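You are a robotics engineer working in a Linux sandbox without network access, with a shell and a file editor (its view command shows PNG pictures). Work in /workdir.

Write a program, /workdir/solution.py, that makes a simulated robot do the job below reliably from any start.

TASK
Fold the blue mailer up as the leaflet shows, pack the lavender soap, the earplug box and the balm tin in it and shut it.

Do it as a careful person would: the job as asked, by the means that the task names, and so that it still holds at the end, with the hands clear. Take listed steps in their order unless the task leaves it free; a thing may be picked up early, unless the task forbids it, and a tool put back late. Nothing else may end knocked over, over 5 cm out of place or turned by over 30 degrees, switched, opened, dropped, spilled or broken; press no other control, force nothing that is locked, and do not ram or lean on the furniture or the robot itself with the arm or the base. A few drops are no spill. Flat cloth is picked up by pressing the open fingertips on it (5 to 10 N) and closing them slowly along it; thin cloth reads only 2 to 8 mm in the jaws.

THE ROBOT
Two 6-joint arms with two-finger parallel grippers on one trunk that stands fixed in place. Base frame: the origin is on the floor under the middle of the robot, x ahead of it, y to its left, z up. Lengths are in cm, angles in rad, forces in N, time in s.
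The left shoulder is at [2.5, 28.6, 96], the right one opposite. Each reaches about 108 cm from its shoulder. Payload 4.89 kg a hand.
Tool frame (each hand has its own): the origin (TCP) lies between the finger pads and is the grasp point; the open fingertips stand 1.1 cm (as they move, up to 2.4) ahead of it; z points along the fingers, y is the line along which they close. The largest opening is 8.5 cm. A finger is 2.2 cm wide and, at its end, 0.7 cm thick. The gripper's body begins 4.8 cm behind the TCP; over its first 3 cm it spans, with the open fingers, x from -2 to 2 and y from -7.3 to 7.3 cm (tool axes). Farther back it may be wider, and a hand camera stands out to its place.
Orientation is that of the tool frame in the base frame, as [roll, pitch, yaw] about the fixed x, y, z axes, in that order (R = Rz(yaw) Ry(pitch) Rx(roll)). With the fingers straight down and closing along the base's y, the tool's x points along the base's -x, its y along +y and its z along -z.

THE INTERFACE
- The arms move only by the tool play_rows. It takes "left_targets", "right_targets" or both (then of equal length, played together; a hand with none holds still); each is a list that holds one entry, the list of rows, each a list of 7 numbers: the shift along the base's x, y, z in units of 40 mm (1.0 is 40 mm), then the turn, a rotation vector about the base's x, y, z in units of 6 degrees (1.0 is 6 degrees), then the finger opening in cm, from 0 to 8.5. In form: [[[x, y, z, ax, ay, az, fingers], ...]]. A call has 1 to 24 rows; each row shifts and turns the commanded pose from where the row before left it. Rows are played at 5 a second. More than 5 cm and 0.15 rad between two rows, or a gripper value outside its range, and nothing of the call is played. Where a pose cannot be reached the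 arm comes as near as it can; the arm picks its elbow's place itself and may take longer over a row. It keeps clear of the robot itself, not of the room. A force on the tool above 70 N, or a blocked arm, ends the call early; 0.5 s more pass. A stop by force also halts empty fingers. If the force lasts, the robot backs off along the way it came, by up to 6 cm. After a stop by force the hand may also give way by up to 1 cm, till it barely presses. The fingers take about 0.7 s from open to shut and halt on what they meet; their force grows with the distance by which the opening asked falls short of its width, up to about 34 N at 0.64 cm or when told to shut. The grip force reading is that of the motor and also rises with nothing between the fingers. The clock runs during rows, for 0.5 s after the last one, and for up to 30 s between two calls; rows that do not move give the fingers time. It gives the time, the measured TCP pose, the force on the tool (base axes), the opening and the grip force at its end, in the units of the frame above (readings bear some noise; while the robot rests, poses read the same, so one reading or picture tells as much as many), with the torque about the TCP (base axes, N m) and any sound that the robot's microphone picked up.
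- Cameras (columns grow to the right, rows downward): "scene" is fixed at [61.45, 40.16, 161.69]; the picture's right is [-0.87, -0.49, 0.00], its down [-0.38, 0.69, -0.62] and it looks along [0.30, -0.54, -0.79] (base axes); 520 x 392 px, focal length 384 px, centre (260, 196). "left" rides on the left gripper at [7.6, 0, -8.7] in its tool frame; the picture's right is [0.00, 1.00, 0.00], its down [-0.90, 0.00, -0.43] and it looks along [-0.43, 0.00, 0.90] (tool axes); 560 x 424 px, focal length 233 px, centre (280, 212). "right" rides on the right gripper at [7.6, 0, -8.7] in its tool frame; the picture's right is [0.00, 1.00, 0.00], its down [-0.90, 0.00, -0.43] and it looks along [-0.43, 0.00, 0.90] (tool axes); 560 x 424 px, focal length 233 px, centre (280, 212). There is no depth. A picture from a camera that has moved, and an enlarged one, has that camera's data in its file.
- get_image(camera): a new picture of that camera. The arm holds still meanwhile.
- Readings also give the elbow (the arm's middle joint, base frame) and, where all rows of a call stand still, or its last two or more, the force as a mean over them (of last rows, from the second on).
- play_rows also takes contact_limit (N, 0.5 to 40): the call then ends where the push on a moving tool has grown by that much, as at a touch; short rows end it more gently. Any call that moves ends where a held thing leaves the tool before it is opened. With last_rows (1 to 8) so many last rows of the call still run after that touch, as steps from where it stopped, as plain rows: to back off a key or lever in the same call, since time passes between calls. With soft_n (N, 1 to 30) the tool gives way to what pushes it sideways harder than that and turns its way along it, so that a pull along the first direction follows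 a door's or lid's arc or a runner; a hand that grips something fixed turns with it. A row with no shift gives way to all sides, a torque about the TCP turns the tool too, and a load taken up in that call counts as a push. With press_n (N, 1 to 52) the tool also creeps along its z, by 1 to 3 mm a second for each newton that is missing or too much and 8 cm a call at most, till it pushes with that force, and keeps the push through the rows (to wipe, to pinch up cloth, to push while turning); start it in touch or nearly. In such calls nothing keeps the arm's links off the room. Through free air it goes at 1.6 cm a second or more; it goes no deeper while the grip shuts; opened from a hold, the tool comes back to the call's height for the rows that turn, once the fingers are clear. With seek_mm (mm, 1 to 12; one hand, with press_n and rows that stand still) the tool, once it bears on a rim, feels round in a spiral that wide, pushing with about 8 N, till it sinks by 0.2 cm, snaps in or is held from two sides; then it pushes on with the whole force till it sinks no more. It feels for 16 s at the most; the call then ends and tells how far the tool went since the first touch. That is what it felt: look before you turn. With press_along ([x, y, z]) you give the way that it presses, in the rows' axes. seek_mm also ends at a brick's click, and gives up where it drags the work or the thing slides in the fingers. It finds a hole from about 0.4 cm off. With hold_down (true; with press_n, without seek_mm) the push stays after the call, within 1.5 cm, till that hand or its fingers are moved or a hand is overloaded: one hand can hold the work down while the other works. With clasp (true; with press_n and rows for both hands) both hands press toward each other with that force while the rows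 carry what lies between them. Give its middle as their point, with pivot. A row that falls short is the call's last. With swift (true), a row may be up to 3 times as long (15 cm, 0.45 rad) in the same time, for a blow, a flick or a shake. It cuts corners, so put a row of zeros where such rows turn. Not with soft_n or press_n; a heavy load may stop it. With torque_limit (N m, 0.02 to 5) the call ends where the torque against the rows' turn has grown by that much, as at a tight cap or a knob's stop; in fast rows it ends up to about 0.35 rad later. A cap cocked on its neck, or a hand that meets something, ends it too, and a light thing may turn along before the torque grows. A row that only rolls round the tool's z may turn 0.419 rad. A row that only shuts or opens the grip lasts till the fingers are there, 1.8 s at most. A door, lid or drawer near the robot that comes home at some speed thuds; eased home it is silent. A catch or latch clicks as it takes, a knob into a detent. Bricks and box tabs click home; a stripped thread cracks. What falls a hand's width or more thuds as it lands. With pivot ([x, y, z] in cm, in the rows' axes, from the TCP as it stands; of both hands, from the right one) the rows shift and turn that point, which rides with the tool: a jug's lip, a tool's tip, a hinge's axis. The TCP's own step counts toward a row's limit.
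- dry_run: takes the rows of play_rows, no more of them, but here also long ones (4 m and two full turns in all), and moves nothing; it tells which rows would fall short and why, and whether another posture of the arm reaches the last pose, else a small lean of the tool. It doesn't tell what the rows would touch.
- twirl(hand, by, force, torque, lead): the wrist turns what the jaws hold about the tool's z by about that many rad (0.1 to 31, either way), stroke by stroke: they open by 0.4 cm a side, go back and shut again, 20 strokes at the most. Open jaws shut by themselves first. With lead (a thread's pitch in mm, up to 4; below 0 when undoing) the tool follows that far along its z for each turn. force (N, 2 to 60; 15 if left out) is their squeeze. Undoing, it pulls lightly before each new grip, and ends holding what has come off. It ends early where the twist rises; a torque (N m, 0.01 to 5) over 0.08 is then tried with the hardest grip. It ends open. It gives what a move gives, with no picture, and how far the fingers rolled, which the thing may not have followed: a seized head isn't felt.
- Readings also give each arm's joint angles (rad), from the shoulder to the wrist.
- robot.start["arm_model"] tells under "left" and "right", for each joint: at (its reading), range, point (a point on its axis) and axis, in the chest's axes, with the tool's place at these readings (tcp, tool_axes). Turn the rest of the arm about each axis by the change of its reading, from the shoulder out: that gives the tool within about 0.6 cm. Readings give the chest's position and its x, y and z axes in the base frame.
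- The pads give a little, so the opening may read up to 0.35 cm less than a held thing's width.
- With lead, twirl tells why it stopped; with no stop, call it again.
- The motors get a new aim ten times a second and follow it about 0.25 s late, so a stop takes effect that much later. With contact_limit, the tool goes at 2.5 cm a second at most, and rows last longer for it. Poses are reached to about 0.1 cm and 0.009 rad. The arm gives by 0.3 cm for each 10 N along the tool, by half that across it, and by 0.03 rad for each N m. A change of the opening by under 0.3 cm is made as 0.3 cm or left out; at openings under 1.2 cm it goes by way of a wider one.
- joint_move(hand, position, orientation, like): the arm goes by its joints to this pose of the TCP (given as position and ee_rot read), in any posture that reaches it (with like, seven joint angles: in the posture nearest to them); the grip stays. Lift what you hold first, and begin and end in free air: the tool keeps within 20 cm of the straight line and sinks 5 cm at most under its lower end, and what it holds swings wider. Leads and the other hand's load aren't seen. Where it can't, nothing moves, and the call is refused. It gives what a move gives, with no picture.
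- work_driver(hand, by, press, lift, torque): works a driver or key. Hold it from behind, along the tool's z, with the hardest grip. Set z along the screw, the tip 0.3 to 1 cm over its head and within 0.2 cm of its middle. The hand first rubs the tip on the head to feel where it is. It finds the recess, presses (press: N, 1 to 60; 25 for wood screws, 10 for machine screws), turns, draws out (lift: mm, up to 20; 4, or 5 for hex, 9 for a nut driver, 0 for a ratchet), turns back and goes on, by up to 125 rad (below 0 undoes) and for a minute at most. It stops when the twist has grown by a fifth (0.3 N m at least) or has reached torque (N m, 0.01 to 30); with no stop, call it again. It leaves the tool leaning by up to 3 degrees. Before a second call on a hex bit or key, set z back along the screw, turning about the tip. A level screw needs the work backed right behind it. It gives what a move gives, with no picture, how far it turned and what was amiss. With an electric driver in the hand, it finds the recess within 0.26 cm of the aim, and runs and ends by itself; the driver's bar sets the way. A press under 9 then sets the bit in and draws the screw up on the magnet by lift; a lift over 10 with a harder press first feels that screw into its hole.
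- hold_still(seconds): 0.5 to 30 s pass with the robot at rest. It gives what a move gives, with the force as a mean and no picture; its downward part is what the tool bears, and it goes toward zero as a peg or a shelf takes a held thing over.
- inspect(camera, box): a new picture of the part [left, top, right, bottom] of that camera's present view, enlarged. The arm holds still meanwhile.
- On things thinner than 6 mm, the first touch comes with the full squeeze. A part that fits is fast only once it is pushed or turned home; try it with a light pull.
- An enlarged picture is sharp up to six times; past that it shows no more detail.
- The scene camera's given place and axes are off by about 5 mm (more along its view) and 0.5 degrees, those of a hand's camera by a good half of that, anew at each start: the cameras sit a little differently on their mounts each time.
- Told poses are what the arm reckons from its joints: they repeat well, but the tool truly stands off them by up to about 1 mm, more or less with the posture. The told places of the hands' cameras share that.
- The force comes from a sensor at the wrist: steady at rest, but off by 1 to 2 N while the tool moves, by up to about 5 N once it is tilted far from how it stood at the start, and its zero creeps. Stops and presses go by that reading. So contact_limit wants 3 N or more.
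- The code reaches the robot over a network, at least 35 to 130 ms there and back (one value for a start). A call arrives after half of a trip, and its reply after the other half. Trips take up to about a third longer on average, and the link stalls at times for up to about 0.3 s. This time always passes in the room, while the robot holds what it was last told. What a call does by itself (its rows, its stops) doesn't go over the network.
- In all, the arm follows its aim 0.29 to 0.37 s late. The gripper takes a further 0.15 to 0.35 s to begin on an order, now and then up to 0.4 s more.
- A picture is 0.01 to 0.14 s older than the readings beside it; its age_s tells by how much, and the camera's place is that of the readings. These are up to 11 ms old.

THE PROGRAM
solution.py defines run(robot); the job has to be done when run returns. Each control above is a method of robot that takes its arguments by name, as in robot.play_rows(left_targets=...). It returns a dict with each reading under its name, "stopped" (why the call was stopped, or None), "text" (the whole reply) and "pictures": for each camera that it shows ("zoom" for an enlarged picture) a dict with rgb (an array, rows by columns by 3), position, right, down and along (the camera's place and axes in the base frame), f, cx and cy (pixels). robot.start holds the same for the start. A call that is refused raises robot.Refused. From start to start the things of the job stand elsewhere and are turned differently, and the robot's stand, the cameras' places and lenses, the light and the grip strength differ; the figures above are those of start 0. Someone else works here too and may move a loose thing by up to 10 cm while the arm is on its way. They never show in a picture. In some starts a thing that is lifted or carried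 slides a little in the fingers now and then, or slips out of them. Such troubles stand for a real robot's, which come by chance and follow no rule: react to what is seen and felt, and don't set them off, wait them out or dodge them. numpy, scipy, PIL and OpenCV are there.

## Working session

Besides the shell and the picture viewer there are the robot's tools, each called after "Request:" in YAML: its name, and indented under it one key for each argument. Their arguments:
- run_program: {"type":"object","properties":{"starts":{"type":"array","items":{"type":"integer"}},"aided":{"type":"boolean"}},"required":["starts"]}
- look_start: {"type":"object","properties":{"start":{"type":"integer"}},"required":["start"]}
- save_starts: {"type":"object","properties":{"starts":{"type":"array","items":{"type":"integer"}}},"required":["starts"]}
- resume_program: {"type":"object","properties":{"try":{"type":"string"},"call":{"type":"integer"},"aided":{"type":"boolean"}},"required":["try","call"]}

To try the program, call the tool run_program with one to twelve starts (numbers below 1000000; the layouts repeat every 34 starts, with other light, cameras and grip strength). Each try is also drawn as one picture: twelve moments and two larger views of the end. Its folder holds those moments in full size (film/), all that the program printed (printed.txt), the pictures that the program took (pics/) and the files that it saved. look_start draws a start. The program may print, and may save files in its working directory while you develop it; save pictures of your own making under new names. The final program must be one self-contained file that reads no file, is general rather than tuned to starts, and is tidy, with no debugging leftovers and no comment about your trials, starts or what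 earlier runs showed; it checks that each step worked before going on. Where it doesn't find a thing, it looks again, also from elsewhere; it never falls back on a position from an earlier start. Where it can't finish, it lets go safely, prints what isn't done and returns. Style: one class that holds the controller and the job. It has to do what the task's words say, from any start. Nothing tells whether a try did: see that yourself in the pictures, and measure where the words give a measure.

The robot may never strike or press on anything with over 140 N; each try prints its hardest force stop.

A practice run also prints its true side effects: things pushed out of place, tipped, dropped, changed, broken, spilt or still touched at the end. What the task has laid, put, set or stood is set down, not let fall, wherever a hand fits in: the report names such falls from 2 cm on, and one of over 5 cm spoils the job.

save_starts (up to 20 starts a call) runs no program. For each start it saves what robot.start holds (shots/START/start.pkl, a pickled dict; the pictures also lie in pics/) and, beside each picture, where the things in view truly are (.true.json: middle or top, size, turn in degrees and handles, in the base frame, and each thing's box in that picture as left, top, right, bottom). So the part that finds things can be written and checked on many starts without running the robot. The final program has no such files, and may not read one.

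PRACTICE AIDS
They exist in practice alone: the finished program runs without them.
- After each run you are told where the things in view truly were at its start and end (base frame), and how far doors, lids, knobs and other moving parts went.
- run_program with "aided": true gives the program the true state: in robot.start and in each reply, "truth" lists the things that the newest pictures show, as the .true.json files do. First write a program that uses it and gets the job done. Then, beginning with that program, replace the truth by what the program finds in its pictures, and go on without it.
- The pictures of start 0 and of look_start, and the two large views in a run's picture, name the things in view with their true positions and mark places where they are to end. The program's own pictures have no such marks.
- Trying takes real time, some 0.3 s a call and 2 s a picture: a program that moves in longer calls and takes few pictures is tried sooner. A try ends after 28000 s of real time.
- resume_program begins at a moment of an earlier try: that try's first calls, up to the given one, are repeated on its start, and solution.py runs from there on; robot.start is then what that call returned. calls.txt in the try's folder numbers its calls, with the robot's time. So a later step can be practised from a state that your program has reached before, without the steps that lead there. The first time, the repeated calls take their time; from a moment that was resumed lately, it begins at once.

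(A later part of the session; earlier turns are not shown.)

```bash
cd /workdir && sed -n 1,310p dev/src/d_job.py
```

```text
    # ----- Bringing the blank to the table's edge -----

    def survey(self):
        """Finds the blank, the table's edge and the goods, and learns how the hands' cameras sit."""
        self.place = vec(78, -10, 0)
        self.search([self.picture(camera) for camera in ("scene", *SIDE)], 44, 180)
        square = (*self.place[:2], 0)
        slanting = {hand: self.tips((-3, k * 14, 25), (-8, k * 20), -k * 90, place=square) for hand, k in SIDE.items()}
        pictures = self.pictures_from(slanting) + self.pictures_from(self.over_table(33))
        pictures += self.pictures_from({hand: self.lookout(hand) for hand in SIDE})
        self.search(pictures, 12, 24)
        if self.fit(pictures, calibrate=True) < 0.7:
            raise RuntimeError("the blank isn't seen")
        pictures = [self.mounted(picture, self.mounts) for picture in pictures]
        self.find_edge(pictures[-2:])
        for name in GOODS:
            self.goods[name] = self.find_good(name, pictures)
            if self.goods[name] is None:
                self.hunt(name)
                self.look()

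    def free_place(self, inset, outline, room):
        """Gives a place that far in from the table's edge, as well between the arms as the goods allow.

        The outline keeps off their mats on the way there, and the room for the hands keeps off the goods."""
        def laid(points, place):
            return place[:2] + np.array(points) @ turned(place[2] * UP)[:2, :2].T

        def cost(place):
            swept = np.vstack([laid(outline, self.place + (place - self.place) * share) for share in span(0, 1.1, 8)])
            total = abs(place[1] + 4) + 0.5 * abs(place[1] - self.place[1]) + max(0, -24 - place[1])
            for name, good in self.goods.items():
                mat = np.linalg.norm(swept - good[:2], axis=1).min() - 0.67 * MAT if GOODS[name]["round"] else box_gap(
                    swept, good, (MAT, MAT))
                total += 8 * max(0, 1 - mat) + 30 * max(0, 1 - box_gap(laid(room, place), good, GOODS[name]["size"]))
            return total

        return min((vec(self.edge + inset, y, 0) for y in np.arange(-34, 4.1)), key=cost)

    def slide_to_edge(self):
        """Drags the blank under two fingertips till its front overhangs the table's edge."""
        def fingers(height, place):
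            unturn = turned(-place[2] * UP)
            return {hand: self.tips((2, 12 * k, height), face=UP, rotation=unturn @ orient((-10, 20 * k)), place=place)
                    for hand, k in SIDE.items()}

        def path(stops):
            return {hand: [fingers(*stop)[hand] for stop in stops] for hand in SIDE}

        if abs(self.place[0] - self.edge - FOLDING_INSET) < 0.7 and abs(self.place[2]) < 3:
            return
        room = [*itertools.product((5, 8, 11), range(-24, 25, 2)), *itertools.product((24, 28), range(-15, 0, 2))]
        goal = self.free_place(FOLDING_INSET, RIMS[:, 1:3], room)
        for _ in range(6):
            way = goal - self.place
            if np.all(np.abs(way) < (0.35, 1.5, 1.5)):
                return
            end = self.place + 1.17 * way  # the fingertips creep over the card
            self.move(path([(8, self.place)]))
            self.confirm(SIDE)
            self.move(path([(1.2, self.place)]))
            self.move(path([(-0.25, self.place)]), 0.5)
            self.move(path([(-0.25, self.place + (end - self.place) * share) for share in span(0, 1, 10)]), 2.5)
            self.move(path([(6, end)]))
            self.place = goal
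            self.look()
        raise RuntimeError("the blank doesn't follow the fingers")

    # ----- Folding the tray -----

    def raise_back_wall(self):
        """The left hand tips the blank over the edge, so that the right one gets under the lid and lifts it."""
        def holder(u, height):
            return self.tips((u, 0, height), (-54, 0), opening=OPEN, face=UP)

        def slider(v, height):
            return self.tips((26, v, height), (0, -52), -90, face=UP)

        def lifter(angle, aside=0):
            def between(*values):
                return np.interp(angle, [60, 100, 118, 128], values)

            face, radius, v = vec(sind(angle), 0, -cosd(angle)), between(20, 20, 11, 6.3), between(4.8, 4.2, 2, 1)
            point = vec(5.15 + radius * cosd(angle), -v - aside, 0.15 + radius * sind(angle)) + 0.15 * face
            lean = between(0, 8, 20, 20), -between(52, 45, 15, 10)
            return self.tips(point, lean, -90, face=face, rim=(vec(0, -1, 0), 6.8 - v))

        start = self.angles["back wall"] - 12
        if start < 5:
            self.slide_to_edge()
            self.move({"left": [holder(-9.7, 8)], "right": [slider(-11, 8)]})
            self.confirm(SIDE)
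            self.move({"left": [holder(-9.7, 1.2)], "right": [slider(-10, 0.4)]})
            self.move({"left": [holder(-9.7, -1.1)]}, 0.6)
            self.move({"right": [slider(-5.6, 0.4)]}, 1.5)
            self.move({"left": [holder(-9.7, 1.5), holder(0.3, 1.5)]}, 2)
            start = 12
        else:
            self.move({"left": [holder(-6, 10), holder(0.3, 1.5)], "right": [lifter(start, 12), lifter(start)]})
        self.bear_down("left", holder(0.3, -0.9))
        self.move({"right": [lifter(angle) for angle in np.r_[span(start, 100, 12), span(100, 141, 14)]]}, 2.5)
        self.note("back wall over")
        self.wait(5)
        self.move({"right": [lifter(angle) for angle in (128, 118, 109, 100, 90, 80, 70, 60)] + [lifter(58, 12)]}, 4)
        self.move({"left": [holder(0, 4), holder(-6, 14)]})
        self.angles["back wall"] = 77
        self.look(loose=["back wall", "lid"])
        self.expect("back wall", 62)

    def base_holder(self, height, u=0.0, lean=8):
        """Gives the pose in which the right hand holds the base and its side down with open fingers."""
        return self.tips((u, -8, height), (-lean, 0), opening=OPEN, face=UP)

    def raise_front_wall(self):
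        """The left hand hooks under the overhanging front wall while the right one holds the base down."""
        def hook(angle):
            radius = np.interp(angle, [0, 55, 135], [7.1, 5.8, 6.3])
            out, face = vec(-cosd(angle), 0, sind(angle)), vec(-sind(angle), 0, -cosd(angle))
            lean = np.interp(angle, [0, 90, 135], [-38, -45, -25]), 20
            return self.tips(vec(-5.15, 3, 0.15) + radius * out + 0.15 * face, lean, face=face, rim=(out, 7.7 - radius))

        self.slide_to_edge()
        self.move({"right": [self.base_holder(14, -1, 0), self.base_holder(8, -1, 0)],
                   "left": [self.tips((-14, 10, 14), (-25, 20))]})
        self.confirm(SIDE)
        self.move({"right": [self.base_holder(1.5, 1.7, 0)]})
        self.move({"left": [self.tips((-14.8, 3, height), (-36, 20)) for height in (3, -3.2)]})
        self.bear_down("right", self.base_holder(-0.9, 1.7, 0))
        self.move({"left": [hook(angle) for angle in np.r_[-12, span(-12, 132, 18), span(132, 141, 4)]]}, 1.5)
        self.note("front wall over")
        self.wait(5)
        self.move({"left": [hook(angle) for angle in span(141, 60, 6)] + [self.tips((-14, 10, 14), (-25, 20))]}, 3)
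        self.move({"right": [self.base_holder(1.5, 1.7, 0), self.base_holder(14, -1, 0)]})
        self.angles["front wall"] = 78
        self.look(loose=["front wall"])
        self.expect("front wall", 62)

    def fold_ears(self, hand):
        """Sweeps the front and the back ear on the hand's side right round, so that they stay across."""
        k = SIDE[hand]

        def beside(u, v, height):
            return self.tips((u, k * v, height), (0, k * 54))

        def pusher(angle):
            out, inward = vec(0, k, 0), vec(-end * sind(wall), 0, 0)
            face = sind(angle) * out - cosd(angle) * inward
            point = vec(end * (5.15 + 1.3 * cosd(wall)), k * 8.05, 1.4) + 3.4 * (cosd(angle) * out + sind(angle) * inward)
            swing = np.interp(angle, [80, 150], [0, 12])
            return self.tips(point + 0.15 * face, 54 * vec(-end * sind(swing), k * cosd(swing)), k * end * swing, face=face)

        for name, end in (("front", -1), ("back", 1)):
            wall = self.angles[f"{name} wall"]
            self.move({hand: [beside(end * 9.5, 17, 9), beside(end * 9.5, 12.5, 2), pusher(-20)]})
            self.move({hand: [pusher(angle) for angle in span(-20, 172, 16)]}, 1)
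            self.note("ear over")
            self.wait(4)
            self.move({hand: [pusher(angle) for angle in span(172, 90, 5)] + [beside(0, 12, 2), beside(0, 18, 8)]}, 2)
            self.angles[f"{hand} {name} ear"] = 100

    def nudge_walls_in(self, hand):
        """Leaves the back wall as steep as its crease will hold it, and the front wall at the same slope."""
        k = SIDE[hand]

        def front(angle):
            point = (-5.3 - 6.3 * cosd(angle), k * 3, 6.3 * sind(angle))
            return self.tips(point, (-35, k * 25), face=(-sind(angle), 0, -cosd(angle)))

        def back(angle):
            point = (5.3 + 21.5 * cosd(angle), k * 4.5, 21.5 * sind(angle))
            return self.tips(point, (-8, k * 48), face=(sind(angle), 0, -cosd(angle)))

        self.move({hand: [self.tips((-11, k * 16, 12), (-20, k * 30)), front(50)]})
        self.move({hand: [front(angle) for angle in (62, 70, self.angles["back wall"] + 3)]}, 1)
        self.move({hand: [front(60), self.tips((-8, k * 16, 14), (-20, k * 30)), self.tips((2, k * 18, 22), (-8, k * 48)),
                          self.tips((17, k * 14, 21), (-8, k * 48)), back(58)]})
        self.move({hand: [back(angle) for angle in (70, 85, 96)]}, 2)
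        self.move({hand: [back(72), self.tips((13, k * 16, 22), (-8, k * 48)), self.tips((-2, k * 20, 20), (-10, k * 30))]})

    def ear_holder(self, height, opening=0.0, v=8.05):
        """Gives the pose in which the left hand has the tips of both left ears between its fingers."""
        return self.tips((0.1, v, height), (-8, 0), opening=opening)

    def raise_side(self, hand):
        """Hooks under the overhanging corner of a side and lifts it, ending with the jaws astride it."""
        k = SIDE[hand]

        def hook(angle):
            face = vec(0, k * sind(angle), -cosd(angle))
            point = vec(-4.5, k * (8.3 + 6.3 * cosd(angle)), 0.15 + 6.3 * sind(angle)) + 0.15 * face
            lean = np.interp(angle, [30, 90], [-40, -30]), k * np.interp(angle, [0, 90], [20, 35])
            return self.tips(point, lean, face=face, rim=(vec(-1, 0, 0), 0.8))

        self.move({hand: [self.tips((-8, k * 18, 14), (-25, k * 20)), self.tips((-7.5, k * 16, 6), (-30, k * 20)),
                          self.tips((-7.3, k * 14.5, -3), (-38, k * 20))]})
        self.move({hand: [hook(angle) for angle in np.r_[-6, span(-6, 15, 4), span(15, 92, 10)]]}, 1.5)
        self.note("side up")
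        self.move({hand: [self.inner_pad(hand, (-1, k * 9.9, 12.6), (-5, k * lean), opening)
                          for opening, lean in ((0, 20), (3.5, 8), (7, 0))]}, 2)

    def roll_in(self, hand):
        """Rolls a raised side's inner wall down over the ears and squeezes it till its tab clicks home."""
        def jaws(v, height, opening):
            return self.inner_pad(hand, (-1, SIDE[hand] * v, height), (-5, 0), opening)

        def roller(angle):
            v = 8 - 4.7 * sind(angle) + np.interp(angle, [0, 90, 110, 120, 180], [1.6, 0.4, 0, 0, -0.45])
            return jaws(v, 8 + 4.7 * cosd(angle) + 0.3 * sind(angle), np.interp(angle, [90, 120, 150], [7, 5.3, 3.3]))

        def astride(height, opening):
            return jaws(8.47 - max(opening, 0.9), height, opening)

        self.move({hand: [roller(angle) for angle in span(0, 150, 18)]}, 1)
        self.note("rolled")
        closing = [(3, 3.3), (2, 3), (1.6, 2.5), (1.6, 2), (1.6, 1.5), (1.6, 1)]
        heard = self.move({hand: [astride(*stop) for stop in closing for _ in range(3)]}, 1)
        for _ in range(4):
            self.note("astride")
            heard += self.move({hand: [astride(1.6, 1.3)] * 3 + [astride(0.4, 1.3)]}, 0.4)
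            self.note("seated")
            heard += self.move({hand: [astride(0.4, 0.3)] * 5})
            self.note("squeezed")
            if "click" in heard:
                self.angles.update({f"{hand} {name}": 90 for name in
                                    ("front ear", "back ear", "outer wall", "wall top", "inner wall")})
                return
        raise RuntimeError(f"the {hand} tab doesn't click")

    def lock_right_side(self):
        """The left hand folds its ears and holds the walls upright by them while the right side is closed."""
        self.slide_to_edge()
        self.move({"right": [self.base_holder(14), self.base_holder(9)]})
        self.confirm(["right"])
        self.move({"right": [self.base_holder(1.5)]})
        self.bear_down("right", self.base_holder(-0.9))
        self.fold_ears("left")
        self.nudge_walls_in("left")
        self.move({"left": [self.ear_holder(height, 4, 7.8) for height in (13, 4, 1.4)]}, 3)
        self.note("round ears")
        self.move({"left": [self.ear_holder(1.4, opening) for opening in (2.5, 1.5)]})
        if not 0.15 < self.grip("left", 0) < 0.8:
            raise RuntimeError("the left ears aren't across")
        self.move({"left": [self.ear_holder(-0.4)]}, 0.3)
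        self.note("drawn down")
        self.move({"right": [self.base_holder(3), self.base_holder(14)]})
        self.angles.update({"front wall": 90, "back wall": 90, "left front ear": 90, "left back ear": 90})
        self.look(["right"], ["front wall", "back wall"])
        self.fold_ears("right")
        self.look(["right"], ["right front ear", "right back ear"])
        self.expect("right front ear", 70)
        self.expect("right back ear", 70)
        self.raise_side("right")
        self.move({"left": [self.ear_holder(0.7)]}, 0.3)
        self.note("eased")
        self.roll_in("right")
        self.grip("left", 3)
        self.move({"left": [self.ear_holder(12, 3)]}, 3)

    def on_sides(self, hands, height, opening):
        """Gives a path of one pose for each hand, with its jaws astride its side wall."""
        return {hand: [self.tips((-1, 8 * SIDE[hand], height), (-8, 0), opening=opening)] for hand in hands}

    def take_sides(self, hands):
        """Grips the side walls from above; a hand may be on its wall already."""
        for hand in hands:
            if self.width(hand) > 0.5:
                self.grip(hand, 3)
            else:
                self.move(self.on_sides([hand], 13, 3))
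                self.confirm([hand])
        self.move(self.on_sides(hands, 4, 3), 2)
        for hand in hands:
            if not 0.6 < self.grip(hand, 0) < 1.4:
                raise RuntimeError(f"the {hand} wall isn't between the fingers")

    def lock_left_side(self):
        if self.width("right") < 0.5:
            self.take_sides(["right"])
        self.look(["left"])
        self.raise_side("left")
        self.roll_in("left")

    def move_tray_back(self):
        """Carries the tray by both its side walls to where it stands well on the table."""
        if abs(self.place[0] - self.edge - PACKING_INSET) < 2.5 and abs(self.place[2]) < 10:
            return
        self.take_sides(SIDE)
        self.move(self.on_sides(SIDE, 4.5, 0), 1)
        outline = np.array(list(itertools.product(range(-5, 6, 2), range(-8, 9, 2))))
        self.place = self.free_place(PACKING_INSET, outline, 1.5 * outline)
        self.move(self.on_sides(SIDE, 4.5, 0), 1.5)
        self.move(self.on_sides(SIDE, 3.9, 0), 0.5)
        self.move({hand: 5 * path for hand, path in self.on_sides(SIDE, 3.9, 3).items()})
        self.move(self.on_sides(SIDE, 13, 3))
        self.look()

    # ----- Packing -----

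    def grasp_for(self, name):
        """Gives the hand that takes one of the goods, its yaw and lean, and the width between its fingers."""
        x, y, yaw = self.goods[name]
        length, width, _ = GOODS[name]["size"]
        ways = [(wrap(yaw + turn), length if turn % 180 else width) for turn in (0, 180, 90, 270)]
        if GOODS[name]["round"]:
            ways = [(turn, width) for turn in range(-60, 61, 15)]
        hands = sorted(SIDE, key=lambda hand: SIDE[hand] * (self.place[1] - y))
        ways.sort(key=lambda way: (way[1], abs(way[0])))
        for hand, lean, (yaw, across) in itertools.product(hands, (10, 15, 22), ways):
            grasp = {"hand": hand, "yaw": yaw, "lean": lean, "width": across}
            if all(arm_posture(hand, *self.over_good(name, grasp, height, OPEN)[:2])["easy"] for height in (0, 4, 20)):
```

```bash
cd /workdir && sed -n 311,600p dev/src/d_job.py
```

```text
                return grasp
        raise RuntimeError(f"the {name} is out of reach")

    def over_good(self, name, grasp, height, opening):
        """Gives a grasp's pose with the fingertips at that height; higher up it draws back toward the arm."""
        x, y, _ = self.goods[name]
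        back = 0.25 * max(0, height - 4) * unit((6 - x, 42 * SIDE[grasp["hand"]] - y, 0))
        rotation = turned(grasp["yaw"] * UP) @ orient((-grasp["lean"], 0))
        return self.tips(back + height * UP, opening=opening, rotation=rotation, place=(x, y, 0))

    def approach(self, name):
        """Brings a hand close over one of the goods, following it if it has been moved; gives the grasp."""
        for _ in range(4):
            if name not in self.goods:
                self.hunt(name)
            grasp = self.grasp_for(name)
            hand = grasp["hand"]
            self.move({hand: [self.over_good(name, grasp, 20, OPEN)]})
            for height in (15, 6):
                pose = self.over_good(name, grasp, height, min(OPEN, grasp["width"] + 2.4))
                seen = self.find_good(name, self.pictures_from({hand: pose}))
                self.note(f"{name} seen {seen}")
                change = None if seen is None else wrap(seen - self.goods[name], 180) * (1, 1, not GOODS[name]["round"])
                if seen is None or np.any(np.abs(change) > (1.5, 1.5, 12)):
                    break
                self.goods[name], grasp["yaw"] = seen, grasp["yaw"] + change[2]
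            else:
                return grasp
            self.move({hand: [self.over_good(name, grasp, 20, OPEN)]})
            if seen is None:
                del self.goods[name]
            else:
                self.goods[name] = seen
        raise RuntimeError(f"the {name} doesn't stay in view")

    def pick(self, name):
        """Feels for what one of the goods lies on, grips it just over that and lifts it; gives the grasp."""
        grasp = self.approach(name)
        hand, width = grasp["hand"], grasp["width"]
        wide = min(OPEN, width + 2.4)
        self.move({hand: [self.over_good(name, grasp, 3.4, wide)]}, 2)
        self.move({hand: [self.over_good(name, grasp, -0.4, wide)]}, 0.35, touch=4)
        position, rotation, _ = self.pose(hand)
        ground = (position + rotation[:, 2] * finger_reach(wide))[2] - self.table
        self.note(f"ground {ground:.2f}")
        if ground > 1.7:
            raise RuntimeError(f"a finger met something beside the {name}")
        self.move({hand: [(*self.over_good(name, grasp, ground + 0.4, width)[:2], wide)]}, 1)
        if abs(self.grip(hand, width - 0.4) - width) > 0.45 or not self.holds_good(hand):
            raise RuntimeError(f"the {name} isn't between the fingers")
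        self.note("gripped")
        self.move({hand: [(*self.over_good(name, grasp, 4, width)[:2], width - 0.4)]}, 2)
        return grasp

    def in_tray(self, name, hand):
        """Looks down into the tray and tells whether one of the goods lies there."""
        pictures = self.pictures_from({hand: self.tips((-2, 0, 19), (-5, 0), opening=OPEN)})
        self.move({hand: [self.lookout(hand)]})
        for top in (self.stack + GOODS[name]["size"][2], 2.1):
            seen = self.find_good(name, pictures, top)
            self.note(f"in tray {seen}")
            if seen is not None and box_gap(seen[None, :2], self.place, (8, 13)) < 0:
                return True
        return False

    def pack(self, name):
        """Lays one of the goods in the middle of the tray, on those before it: the hand fits in nowhere else."""
        self.move_tray_back()
        if name in self.goods or not self.in_tray(name, "left"):
            self.lay_in(name, self.pick(name))
        self.stack += GOODS[name]["size"][2]

    def lay_in(self, name, grasp):
        """Carries one of the goods, as low as may be, to the tray and sets it down in it by feel."""
        hand, width, height = grasp["hand"], grasp["width"], GOODS[name]["size"][2]

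        def inside(z, opening=width - 0.4, u=0.3, v=0):
            return (*self.tips((u, SIDE[hand] * v, z), (-min(grasp["lean"], 15), 0), opening=width)[:2], opening)

        def carry(path):
            if self.holds_good(hand):
                self.move({hand: path}, 3)
            if not self.holds_good(hand):
                raise RuntimeError(f"the {name} has slipped out")

        u = np.clip(self.goods.pop(name)[0] - self.place[0], -3, 12)
        carry([inside(5, u=u, v=23), inside(6, u=-3, v=19)])
        self.look([OTHER[hand]])
        carry([inside(11, u=-2, v=14), inside(11, u=-1), inside(10)])
        self.move({hand: [inside(self.stack + 1.8)]}, 0.5, touch=4)
        if not self.reading["stopped"]:
            self.move({hand: [inside(self.stack - 0.6)]}, 0.25, touch=3)
        self.note("down")
        if self.pose(hand)[0][2] > inside(7.8 - height)[0][2]:
            carry([inside(12), inside(12, u=-1, v=19)])
            raise RuntimeError(f"the {name} doesn't go into the tray")
        self.grip(hand, width + 0.7)
        self.move({hand: [inside(9.5, width + 0.7), inside(14, width + 0.7, u=-1)]}, 3)
        if not self.in_tray(name, hand):
            raise RuntimeError(f"the {name} isn't in the tray")
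        self.look()

    # ----- Shutting -----

    def wall_holder(self, hand, back, opening):
        return self.tips(vec(-1.8, SIDE[hand] * 8, 6) + back * vec(-sind(35), 0, cosd(35)), (-35, 0), opening=opening)

    def take_wall(self, hand):
        """Holds the tray by the top of a side wall, from the front, clear of the wings; frees the other hand."""
        if self.width(hand) > 0.5:
            return
        self.move({hand: [self.tips((-8, SIDE[hand] * 16, 16), (-30, 0), opening=3), self.wall_holder(hand, 6, 3)]})
        self.confirm([hand])
        self.move({hand: [self.wall_holder(hand, 0, 3)]}, 2)
        if not 0.6 < self.grip(hand, 0) < 1.4:
            raise RuntimeError(f"the {hand} wall isn't between the fingers")
        position, rotation, _ = self.aim[hand]
        self.move({hand: [(position - 0.25 * UP, rotation, 0)]})
        self.leave_wall(OTHER[hand])

    def leave_wall(self, hand):
        if self.width(hand) > 0.5:
            self.grip(hand, 3)
            self.move({hand: [self.wall_holder(hand, 6, 3),
                              self.tips((-8, SIDE[hand] * 20, 16), (-20, SIDE[hand] * 20))]}, 3)

    def crease_flap(self):
        """The left hand turns the flap forward in its fingers and then pushes it farther down."""
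        hinge = vec(5.15, 0, 17.85)

        def pinch(angle, opening, back=0):
            along, left = vec(-sind(angle), 0, cosd(angle)), vec(0, 1, 0)
            z, x = -(cosd(60) * along + sind(60) * left), sind(60) * along - cosd(60) * left
            point = hinge + 4 * along + 4 * left - back * z
            return self.tips(point, opening=opening, rotation=np.column_stack([x, np.cross(z, x), z]))

        def pusher(angle):
            face, radius = vec(cosd(angle), 0, sind(angle)), np.interp(angle, [50, 135], [6, 5.3])
            point = hinge + radius * vec(-sind(angle), 0, cosd(angle)) + vec(0, 1.5, 0) + 0.15 * face
            return self.tips(point, (np.interp(angle, [60, 135], [0, -20]), 25), face=face)

        self.move_tray_back()
        self.take_wall("right")
        self.move({"left": [pinch(0, 4, 14), pinch(0, 4, 6), pinch(0, 4)]}, 3)
        if self.grip("left", 0) < 0.15:
            raise RuntimeError("the flap isn't between the fingers")
        self.move({"left": [pinch(angle, 0) for angle in span(0, 82, 12)]})
        self.note("flap turned")
        self.wait(2)
        self.move({"left": [pinch(angle, 0) for angle in span(82, 52, 4)]})
        self.grip("left", 3)
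        self.move({"left": [pinch(52, 3, 7), self.tips((-1, 12, 27), (0, 35), 20), self.tips((1, 1.5, 26), (0, 25))]}, 3)
        self.move({"left": [pusher(40)]}, 3)
        self.move({"left": [pusher(angle) for angle in span(40, 132, 14)]}, 1)
        self.note("flap over")
        self.wait(3)
        self.move({"left": [pusher(angle) for angle in span(132, 60, 5)] + [self.tips((-2, 16, 24), (0, 45))]}, 3)
        self.angles["flap"] = 72
        self.look(["left"], ["flap", "lid"])
        self.expect("flap", 55)

    def crease_wing(self, hand):
        k = SIDE[hand]

        def beside(u, v):
            return self.tips((u, k * v, 13), (0, k * 63))

        def pusher(angle):
            face = vec(cosd(angle), k * sind(angle), 0)
            point = vec(5.15, k * 7.3, 12.4) + 4.8 * vec(-sind(angle), k * cosd(angle), 0) + 0.15 * face
            swing = np.interp(angle, [80, 150], [0, 10])
            return self.tips(point, 63 * vec(-sind(swing), k * cosd(swing)), k * swing, face=face)

        self.take_wall(OTHER[hand])
        self.move({hand: [beside(0, 19), beside(8.5, 17), pusher(-15)]})
        self.move({hand: [pusher(angle) for angle in span(-15, 168, 18)]}, 1.5)
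        self.note("wing over")
        self.wait(3)
        self.move({hand: [pusher(angle) for angle in span(168, 80, 6)] + [beside(-1, 16)]}, 2)
        self.angles[f"{hand} wing"] = 90
        self.move({hand: [self.tips((-2, k * 18, 26), (0, k * 30))]})
        self.look([hand], [f"{hand} wing"], self.pictures_from({hand: self.tips((0, k * 6, 25), (0, k * 15))}))
        self.expect(f"{hand} wing", 72)

    def shut(self):
        """The right hand lowers the lid and steers the flap in behind the front wall; the left one steadies."""
        hinge = vec(5.15, 1.5, 7.9)

        def along(angle):
            return vec(-sind(angle), 0, cosd(angle))

        def outside(angle):
            return vec(cosd(angle), 0, sind(angle))

        def steadier(height, out=0):
            return self.tips((-0.3, 8.8 + out, height), (0, 18), -90, opening=6.3)

        def on_lid(lid, radius=7.5, off=0, lean=8):
            return self.tips(hinge + radius * along(lid) + (0.15 + off) * outside(lid), (lean, -12), face=outside(lid))

        def on_flap(lid, flap, radius=4.5, off=0):
            point = hinge + 9.95 * along(lid) + radius * along(lid + flap) + (0.15 + off) * outside(lid + flap)
            return self.tips(point, (-15, -12), face=outside(lid + flap))

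        self.leave_wall("left")
        self.look()
        self.move({"left": [steadier(14, 6)], "right": [self.tips((-2, -18, 26), (0, -20))]})
        self.confirm(["left"])
        self.move({"left": [steadier(9.2)]}, 3)
        self.bear_down("left", steadier(6.9))
        self.move({"right": [on_lid(0, 16, 1.5), on_lid(0, 7.5, 1.5)]})
        self.push("right", [on_lid(lid) for lid in span(0, 79, 14)])
        self.note("lid over")
        self.wait(3)
        self.move({"right": [on_lid(lid) for lid in span(79, 45, 5)]
                   + [on_lid(45, 9, 4), on_flap(50, 68, off=5), on_flap(50, 68, off=2)]}, 2)
        self.note("creased")
        steering = [(50, 68), (47, 80), (44, 92), (41, 105), (41, 118), (47, 118), (53, 118), (58, 118)]
        self.push("right", [on_flap(*angles) for angles in steering])
        self.note("steered")
        self.move({"right": [on_flap(58, 108), on_flap(56, 95), on_flap(56, 95, -2, 2), on_lid(56, 8, 3), on_lid(56, 8, 1)]},
                  1.5)
        self.note("tucked")
        self.push("right", [on_lid(lid, 8, lean=4) for lid in span(56, 89, 8)])
        self.push("right", [on_lid(90, 8, off, 2) for off in (0, -0.1, -0.2)], limit=25)
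        self.note("pressed")
        self.wait(5)
        self.move({"right": [on_lid(90, 8, 6, 2)]}, 1)
        self.move({"left": [steadier(9.2), steadier(14, 6)], "right": [self.tips((-5, -20, 20), (0, -20))]})
        self.angles.update({"lid": 90, "flap": 90, "left wing": 90, "right wing": 90})
        self.wait(5)
        self.look(loose=["lid"], more=self.pictures_from({"right": self.tips((-2, -24, 8), (0, -63), -90)}))
        self.expect("lid", 86)

    # ----- The job -----

    def attempt(self, step, loose):
        """Runs a step; if it fails, clears the hands, looks how things stand and tries anew.

        Gives what went wrong the last time, or None."""
        for _ in range(TRIES):
            try:
                step()
                return None
            except (RuntimeError, self.robot.Refused) as error:
                trouble = error
            self.note(f"TROUBLE {trouble}")
            for recovery in (*(partial(self.withdraw, hand) for hand in sorted(SIDE, key=self.press)),
                             partial(self.look, loose=loose)):
                try:
                    recovery()
                except (RuntimeError, self.robot.Refused) as error:
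                    print(f"While clearing the hands: {error}")
        return trouble

    def steps(self):
        """Gives the steps in their order, each with the panels that it may leave at any angle."""
        def side(hand):
            return [f"{hand} {name}" for name in ("outer wall", "wall top", "inner wall", "front ear", "back ear")]

        return [
            ("find the blank and the goods", self.survey, []),
            ("raise the back wall", self.raise_back_wall, ["back wall", "lid"]),
            ("raise the front wall", self.raise_front_wall, ["front wall"]),
            ("lock the right side", self.lock_right_side, ["front wall", "back wall", *side("right"), *side("left")[3:]]),
            ("lock the left side", self.lock_left_side, side("left")[:3]),
            *((f"pack the {name}", partial(self.pack, name), []) for name in GOODS),
            ("crease the flap", self.crease_flap, ["flap"]),
            *((f"crease the {hand} wing", partial(self.crease_wing, hand), [f"{hand} wing"]) for hand in SIDE),
            ("shut the lid", self.shut, ["lid", "flap"]),
        ]

    def run(self):
        steps = self.steps()
        for index, (_, step, loose) in enumerate(steps):
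            trouble = self.attempt(step, loose)
            if trouble:
                print(f"Stopped: {trouble}. Not done: {', '.join(task for task, _, _ in steps[index:])}.")
                return
        print("The mailer is folded, packed and shut.")
```

```bash
cd /workdir && ls runs | tail -12; cat runs/037*_11*/log.txt | cut -c1-220 | head -50; grep -n "" runs/037*_11*/calls.txt | sed -n 20,45p | cut -c1-200
```

```text
032_start21
032_start4
033_start4
034_start4
035_start4
036_start4
037_start10
037_start11
037_start23
037_start29
037_start33
037_start7cat: 'runs/037*_11*/log.txt': No such file or directory
grep: runs/037*_11*/calls.txt: No such file or directory
```

```bash
cd /workdir && cat runs/037*_29*/log.txt | cut -c1-240 | head -70
```

```text
cat: 'runs/037*_29*/log.txt': No such file or directory
```

```bash
cd /workdir && cat runs/037_start11/log.txt | cut -c1-220 | head -40; sed -n 18,40p runs/037_start11/calls.txt | cut -c1-200; ls runs/037_start11
```

```text
== survey  #0
   share 1.00
== raise_back_wall  #12
#15 t=22 confirm 284/284 |  | d -0.1 -0.0 0 | L 1 -0 -1 w0.00 R -0 -2 -1 w0.00
   share 1.00
#22 t=33 look  |  | d -0.0 -0.0 0 | L 2 -2 -2 w0.00 R -0 -2 -2 w0.00
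#25 t=37 confirm 270/271 |  | d -0.0 -0.0 0 | L 0 -0 -0 w0.00 R -0 -1 -1 w0.00
   share 1.00
#32 t=48 look  |  | d -0.1 -0.1 0 | L 2 -2 -3 w0.00 R 1 -2 -1 w0.00
#33 t=52 TROUBLE a move ended early: out of reach |  | d -0.1 -0.1 0 | L 0 0 4 w8.51 R -1 -1 -1 w0.00
   share 1.00
#41 t=66 look  |  | d -0.1 -0.1 0 | L 2 -2 -3 w0.00 R 0 -2 -2 w0.00
#42 t=71 TROUBLE a move ended early: out of reach |  | d -0.1 -0.1 0 | L 0 0 4 w8.51 R -0 -2 -2 w0.00
   share 1.00
#50 t=84 look  |  | d -0.1 -0.1 0 | L 2 -2 -2 w0.00 R 0 -1 -1 w0.00
#51 t=89 TROUBLE a move ended early: out of reach |  | d -0.1 -0.1 0 | L 1 -0 4 w8.51 R -0 -2 -2 w0.00
   share 1.00
#59 t=103 look  |  | d -0.1 -0.0 0 | L 2 -3 -3 w0.00 R -0 -2 -2 w0.00
#59 t=103 END |  | d -0.1 -0.0 0 | L 2 -3 -3 w0.00 R -0 -2 -2 w0.00
18 28.3 s play_rows
19 29.4 s play_rows
20 33.0 s play_rows
21 33.2 s get_image
22 33.3 s get_image
23 37.0 s play_rows
24 37.1 s get_image
25 37.3 s get_image
26 38.5 s play_rows
27 39.9 s play_rows
28 42.7 s play_rows
29 43.9 s play_rows
30 47.5 s play_rows
31 47.6 s get_image
32 47.8 s get_image
33 52.3 s play_rows
34 54.1 s play_rows
35 55.7 s play_rows
36 58.9 s play_rows
37 60.7 s play_rows
38 61.6 s play_rows
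39 65.8 s play_rows
40 66.0 s get_image
calls.txt
film
film.png
log.txt
pics
printed.txt
shot001.pkl
shot002.pkl
shot003.pkl
shot005.pkl
shot006.pkl
shot008.pkl
shot009.pkl
shot011.pkl
shot012.pkl
shot014.pkl
shot015.pkl
shot021.pkl
shot022.pkl
shot024.pkl
shot025.pkl
shot031.pkl
shot032.pkl
shot040.pkl
shot041.pkl
shot049.pkl
shot050.pkl
shot058.pkl
shot059.pkl
shot060.pkl
solution.py
```

```bash
cd /workdir && cat runs/037_start29/log.txt | cut -c1-240 | head -70
```

```text
== survey  #0
   share 0.99
== raise_back_wall  #12
#15 t=19 confirm 267/268 |  | d 0.0 -0.0 0 | L -0 0 -0 w0.00 R 1 0 0 w0.00
   share 1.00
#22 t=29 look  |  | d 0.1 0.0 0 | L 0 0 -2 w0.00 R 2 2 -2 w0.00
#25 t=33 confirm 275/276 |  | d 0.1 0.0 0 | L 0 0 -0 w0.00 R 1 1 0 w0.00
   share 1.00
#32 t=43 look  |  | d 0.1 -0.0 0 | L -0 0 -1 w0.00 R 1 2 -2 w0.00
#35 t=48 confirm 356/358 |  | d 0.1 -0.0 0 | L 1 1 -0 w8.52 R 1 2 -1 w0.00
#40 t=56 held | FW=-6 BW=7 L=4 | d -0.0 0.1 0 | L 2 3 21 w8.56 R 1 1 -2 w0.00
#42 t=66 back wall over | FW=-6 BW=136 L=-12 LBE=-3 RBE=-3 | d -0.0 0.1 1 | L 4 3 20 w8.56 R 6 2 7 w0.00
   share 0.97
#48 t=82 look BW=74 | BW=75 | d 0.1 0.0 -0 | L 0 0 -1 w0.00 R 1 2 -2 w0.00
== raise_front_wall  #48
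#51 t=86 confirm 243/244 | BW=75 | d 0.1 0.0 -0 | L 0 0 -0 w0.00 R -0 0 0 w8.52
#54 t=91 held | BW=75 | d 0.1 0.0 -0 | L 0 1 -0 w0.00 R -9 0 33 w8.56
#56 t=98 front wall over | FW=134 BW=75 | d 0.2 0.0 -0 | L -8 0 7 w0.00 R -2 -0 31 w8.60
   share 0.95
#62 t=113 look FW=79 BW=74 | FW=79 BW=75 | d 0.1 0.0 -0 | L 0 0 -1 w0.00 R 1 2 -2 w0.00
== lock_right_side  #62
#64 t=118 confirm 118/125 | FW=79 BW=75 | d 0.1 0.0 -0 | L -1 1 -1 w0.00 R -0 -0 0 w8.48
#66 t=121 held | FW=78 BW=75 | d 0.1 0.0 -0 | L 0 1 -1 w0.00 R -6 -0 30 w8.56
#68 t=129 ear over | FW=70 BW=75 LFE=166 | d 0.1 0.0 -0 | L 1 2 -1 w0.00 R -5 1 30 w8.56
#72 t=144 ear over | FW=70 BW=67 LFE=96 LBE=166 | d 0.1 0.0 -0 | L -2 2 -0 w0.00 R -5 0 30 w8.60
#80 t=168 round ears | FW=76 BW=76 LFE=96 LBE=96 | d 0.1 0.0 -0 | L -0 0 -0 w4.00 R -2 -0 29 w8.60
#83 t=174 drawn down | FW=90 BW=89 LFE=91 LBE=91 | d 0.1 0.0 -0 | L -3 1 13 w0.32 R -2 0 29 w8.60
   share 0.95
#86 t=180 look FW=97 BW=87 | FW=90 BW=89 LFE=91 LBE=91 | d 0.3 0.2 -0 | L -3 3 14 w0.32 R 1 2 -2 w0.00
#88 t=190 ear over | FW=90 BW=89 LFE=91 LBE=91 RFE=172 | d 0.4 0.1 -0 | L -2 1 14 w0.32 R 3 1 -3 w0.00
#92 t=203 ear over | FW=90 BW=89 LFE=91 LBE=90 RFE=100 RBE=170 | d 0.2 0.1 -2 | L -1 1 15 w0.32 R 0 1 -2 w0.00
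   share 0.90
#96 t=214 look FW=97 BW=87 RFE=100 RBE=110 | FW=90 BW=89 LFE=91 LBE=91 RFE=100 RBE=98 | d 0.3 0.3 -0 | L -0 0 15 w0.32 R 1 2 -2 w0.00
#98 t=223 side up | FW=90 BW=89 LFE=91 LBE=92 RFE=100 RBE=98 ROW=87 | d 0.7 0.3 2 | L 1 -1 13 w0.32 R 1 -0 -1 w0.00
#100 t=228 eased | FW=88 BW=87 LFE=91 LBE=96 RFE=100 RBE=98 ROW=86 RWT=4 RIW=3 | d 1.8 0.3 13 | L 1 1 -1 w0.44 R -1 -0 1 w7.00
   #101 stopped in row 19 (right hand): the held thing left the tool; the commanded pose is now the measured one 
   #102 stopped in row 1 (right hand): the held thing left the tool; the commanded pose is now the measured one 
   #103 stopped in row 1 (right hand): the held thing left the tool; the commanded pose is now the measured one 
#104 t=238 rolled | FW=89 BW=88 LFE=94 LBE=100 RFE=100 RBE=98 ROW=64 RWT=92 RIW=8 | d 2.5 1.0 19 | L 2 -1 0 w0.52 R -9 1 27 w4.08
   #105 stopped in row 7 (right hand): the force on the tool passed its limit at 70 N (the readings are from after the stop); the commanded pose is now the measured one 
#105 t=240 TROUBLE a move ended early: stopped in row 7 (right hand): the force on the tool passed its limit at 70 N (the readings are from after the stop); the commanded pose is now the measured one | FW=89 BW=88 LFE=94 LBE=100 RFE=100 RBE
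   share 0.33
   share 0.30
   share 0.35
   share 0.92
#117 t=266 look FW=80 BW=74 LFE=47 LBE=95 RFE=53 RBE=109 ROW=46 RWT=57 RIW=-3 | FW=79 BW=75 LFE=94 LBE=96 RFE=100 RBE=98 ROW=48 RWT=53 | d 0.1 -0.0 0 | L -0 1 -1 w0.00 R 1 2 -2 w0.00
#120 t=271 confirm 147/185 | FW=79 BW=75 LFE=94 LBE=96 RFE=100 RBE=98 ROW=54 RWT=66 RIW=3 | d -0.0 0.5 0 | L 0 0 -0 w0.00 R 0 0 1 w0.00
   share 0.96
#127 t=281 look FW=80 BW=74 LFE=47 LBE=95 RFE=53 RBE=109 ROW=46 RWT=57 RIW=-3 | FW=79 BW=72 LFE=94 LBE=96 RFE=100 RBE=98 ROW=48 RWT=53 | d 0.2 0.0 0 | L -0 1 -1 w0.00 R 1 2 -2 w0.00
#130 t=285 confirm 145/214 | FW=79 BW=72 LFE=94 LBE=96 RFE=100 RBE=98 ROW=55 RWT=62 | d 0.2 0.6 0 | L -0 1 -1 w0.00 R 0 0 1 w0.00
#130 t=285 TROUBLE the mailer has been moved | FW=79 BW=72 LFE=94 LBE=96 RFE=100 RBE=98 ROW=55 RWT=62 | d 0.2 0.6 0 | L -0 1 -1 w0.00 R 0 0 1 w0.00
   share 0.95
#139 t=300 look FW=80 BW=71 LFE=50 LBE=96 RFE=93 RBE=102 ROW=46 RWT=57 | FW=78 BW=72 LFE=94 LBE=96 RFE=100 RBE=98 ROW=48 RWT=53 | d 0.1 0.1 -0 | L -1 1 -1 w0.00 R 1 2 -2 w0.00
#142 t=305 confirm 174/212 | FW=78 BW=72 LFE=94 LBE=96 RFE=100 RBE=98 ROW=55 RWT=63 RIW=3 | d 0.1 0.7 -0 | L 0 0 -0 w0.00 R 0 0 1 w0.00
   share 0.96
#149 t=315 look FW=80 BW=71 LFE=50 LBE=96 RFE=93 RBE=102 ROW=46 RWT=57 | FW=78 BW=71 LFE=94 LBE=96 RFE=100 RBE=98 ROW=48 RWT=53 | d 0.1 -0.0 0 | L -0 1 -1 w0.00 R 1 2 -2 w0.00
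#152 t=319 confirm 167/202 | FW=78 BW=71 LFE=94 LBE=96 RFE=100 RBE=98 ROW=54 RWT=62 | d 0.1 0.6 0 | L 0 0 -0 w0.00 R 0 -0 1 w0.00
   share 0.97
#159 t=330 look FW=80 BW=71 LFE=50 LBE=96 RFE=93 RBE=102 ROW=46 RWT=57 | FW=78 BW=69 LFE=94 LBE=96 RFE=100 RBE=97 ROW=48 RWT=53 | d 0.1 0.0 0 | L 0 1 -1 w0.00 R 1 2 -2 w0.00
#162 t=334 confirm 144/193 | FW=78 BW=69 LFE=94 LBE=96 RFE=100 RBE=97 ROW=54 RWT=61 | d 0.1 0.5 0 | L 0 0 -0 w0.00 R 1 0 0 w0.00
   share 0.96
#169 t=344 look FW=80 BW=71 LFE=50 LBE=96 RFE=93 RBE=102 ROW=46 RWT=57 | FW=78 BW=68 LFE=94 LBE=96 RFE=100 RBE=97 ROW=48 RWT=53 | d 0.1 0.0 -0 | L 0 1 -1 w0.00 R 1 2 -2 w0.00
#172 t=348 confirm 138/191 | FW=78 BW=68 LFE=94 LBE=96 RFE=100 RBE=97 ROW=54 RWT=62 | d 0.1 0.5 -0 | L 0 1 -0 w0.00 R 1 0 0 w0.00
   share 0.96
#179 t=359 look FW=80 BW=71 LFE=50 LBE=96 RFE=93 RBE=102 ROW=46 RWT=57 | FW=78 BW=67 LFE=94 LBE=96 RFE=100 RBE=97 ROW=48 RWT=53 | d 0.1 -0.0 0 | L -0 0 -2 w0.00 R 2 2 -2 w0.00
#182 t=363 confirm 146/204 | FW=78 BW=67 LFE=94 LBE=96 RFE=100 RBE=97 ROW=54 RWT=60 | d 0.1 0.7 -1 | L 0 1 -0 w0.00 R 0 -0 1 w0.00
#182 t=363 TROUBLE the mailer has been moved | FW=78 BW=67 LFE=94 LBE=96 RFE=100 RBE=97 ROW=54 RWT=60 | d 0.1 0.7 -1 | L 0 1 -0 w0.00 R 0 -0 1 w0.00
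   share 0.96
#191 t=378 look FW=78 BW=67 LFE=76 LBE=95 RFE=109 RBE=98 ROW=46 RWT=58 RIW=-3 | FW=78 BW=67 LFE=94 LBE=96 RFE=100 RBE=97 ROW=48 RWT=53 | d 0.1 0.0 -0 | L 0 1 -1 w0.00 R 2 2 -2 w0.00
#191 t=378 END | FW=78 BW=67 LFE=94 LBE=96 RFE=100 RBE=97 ROW=48 RWT=53 | d 0.1 0.0 -0 | L 0 1 -1 w0.00 R 2 2 -2 w0.00
```

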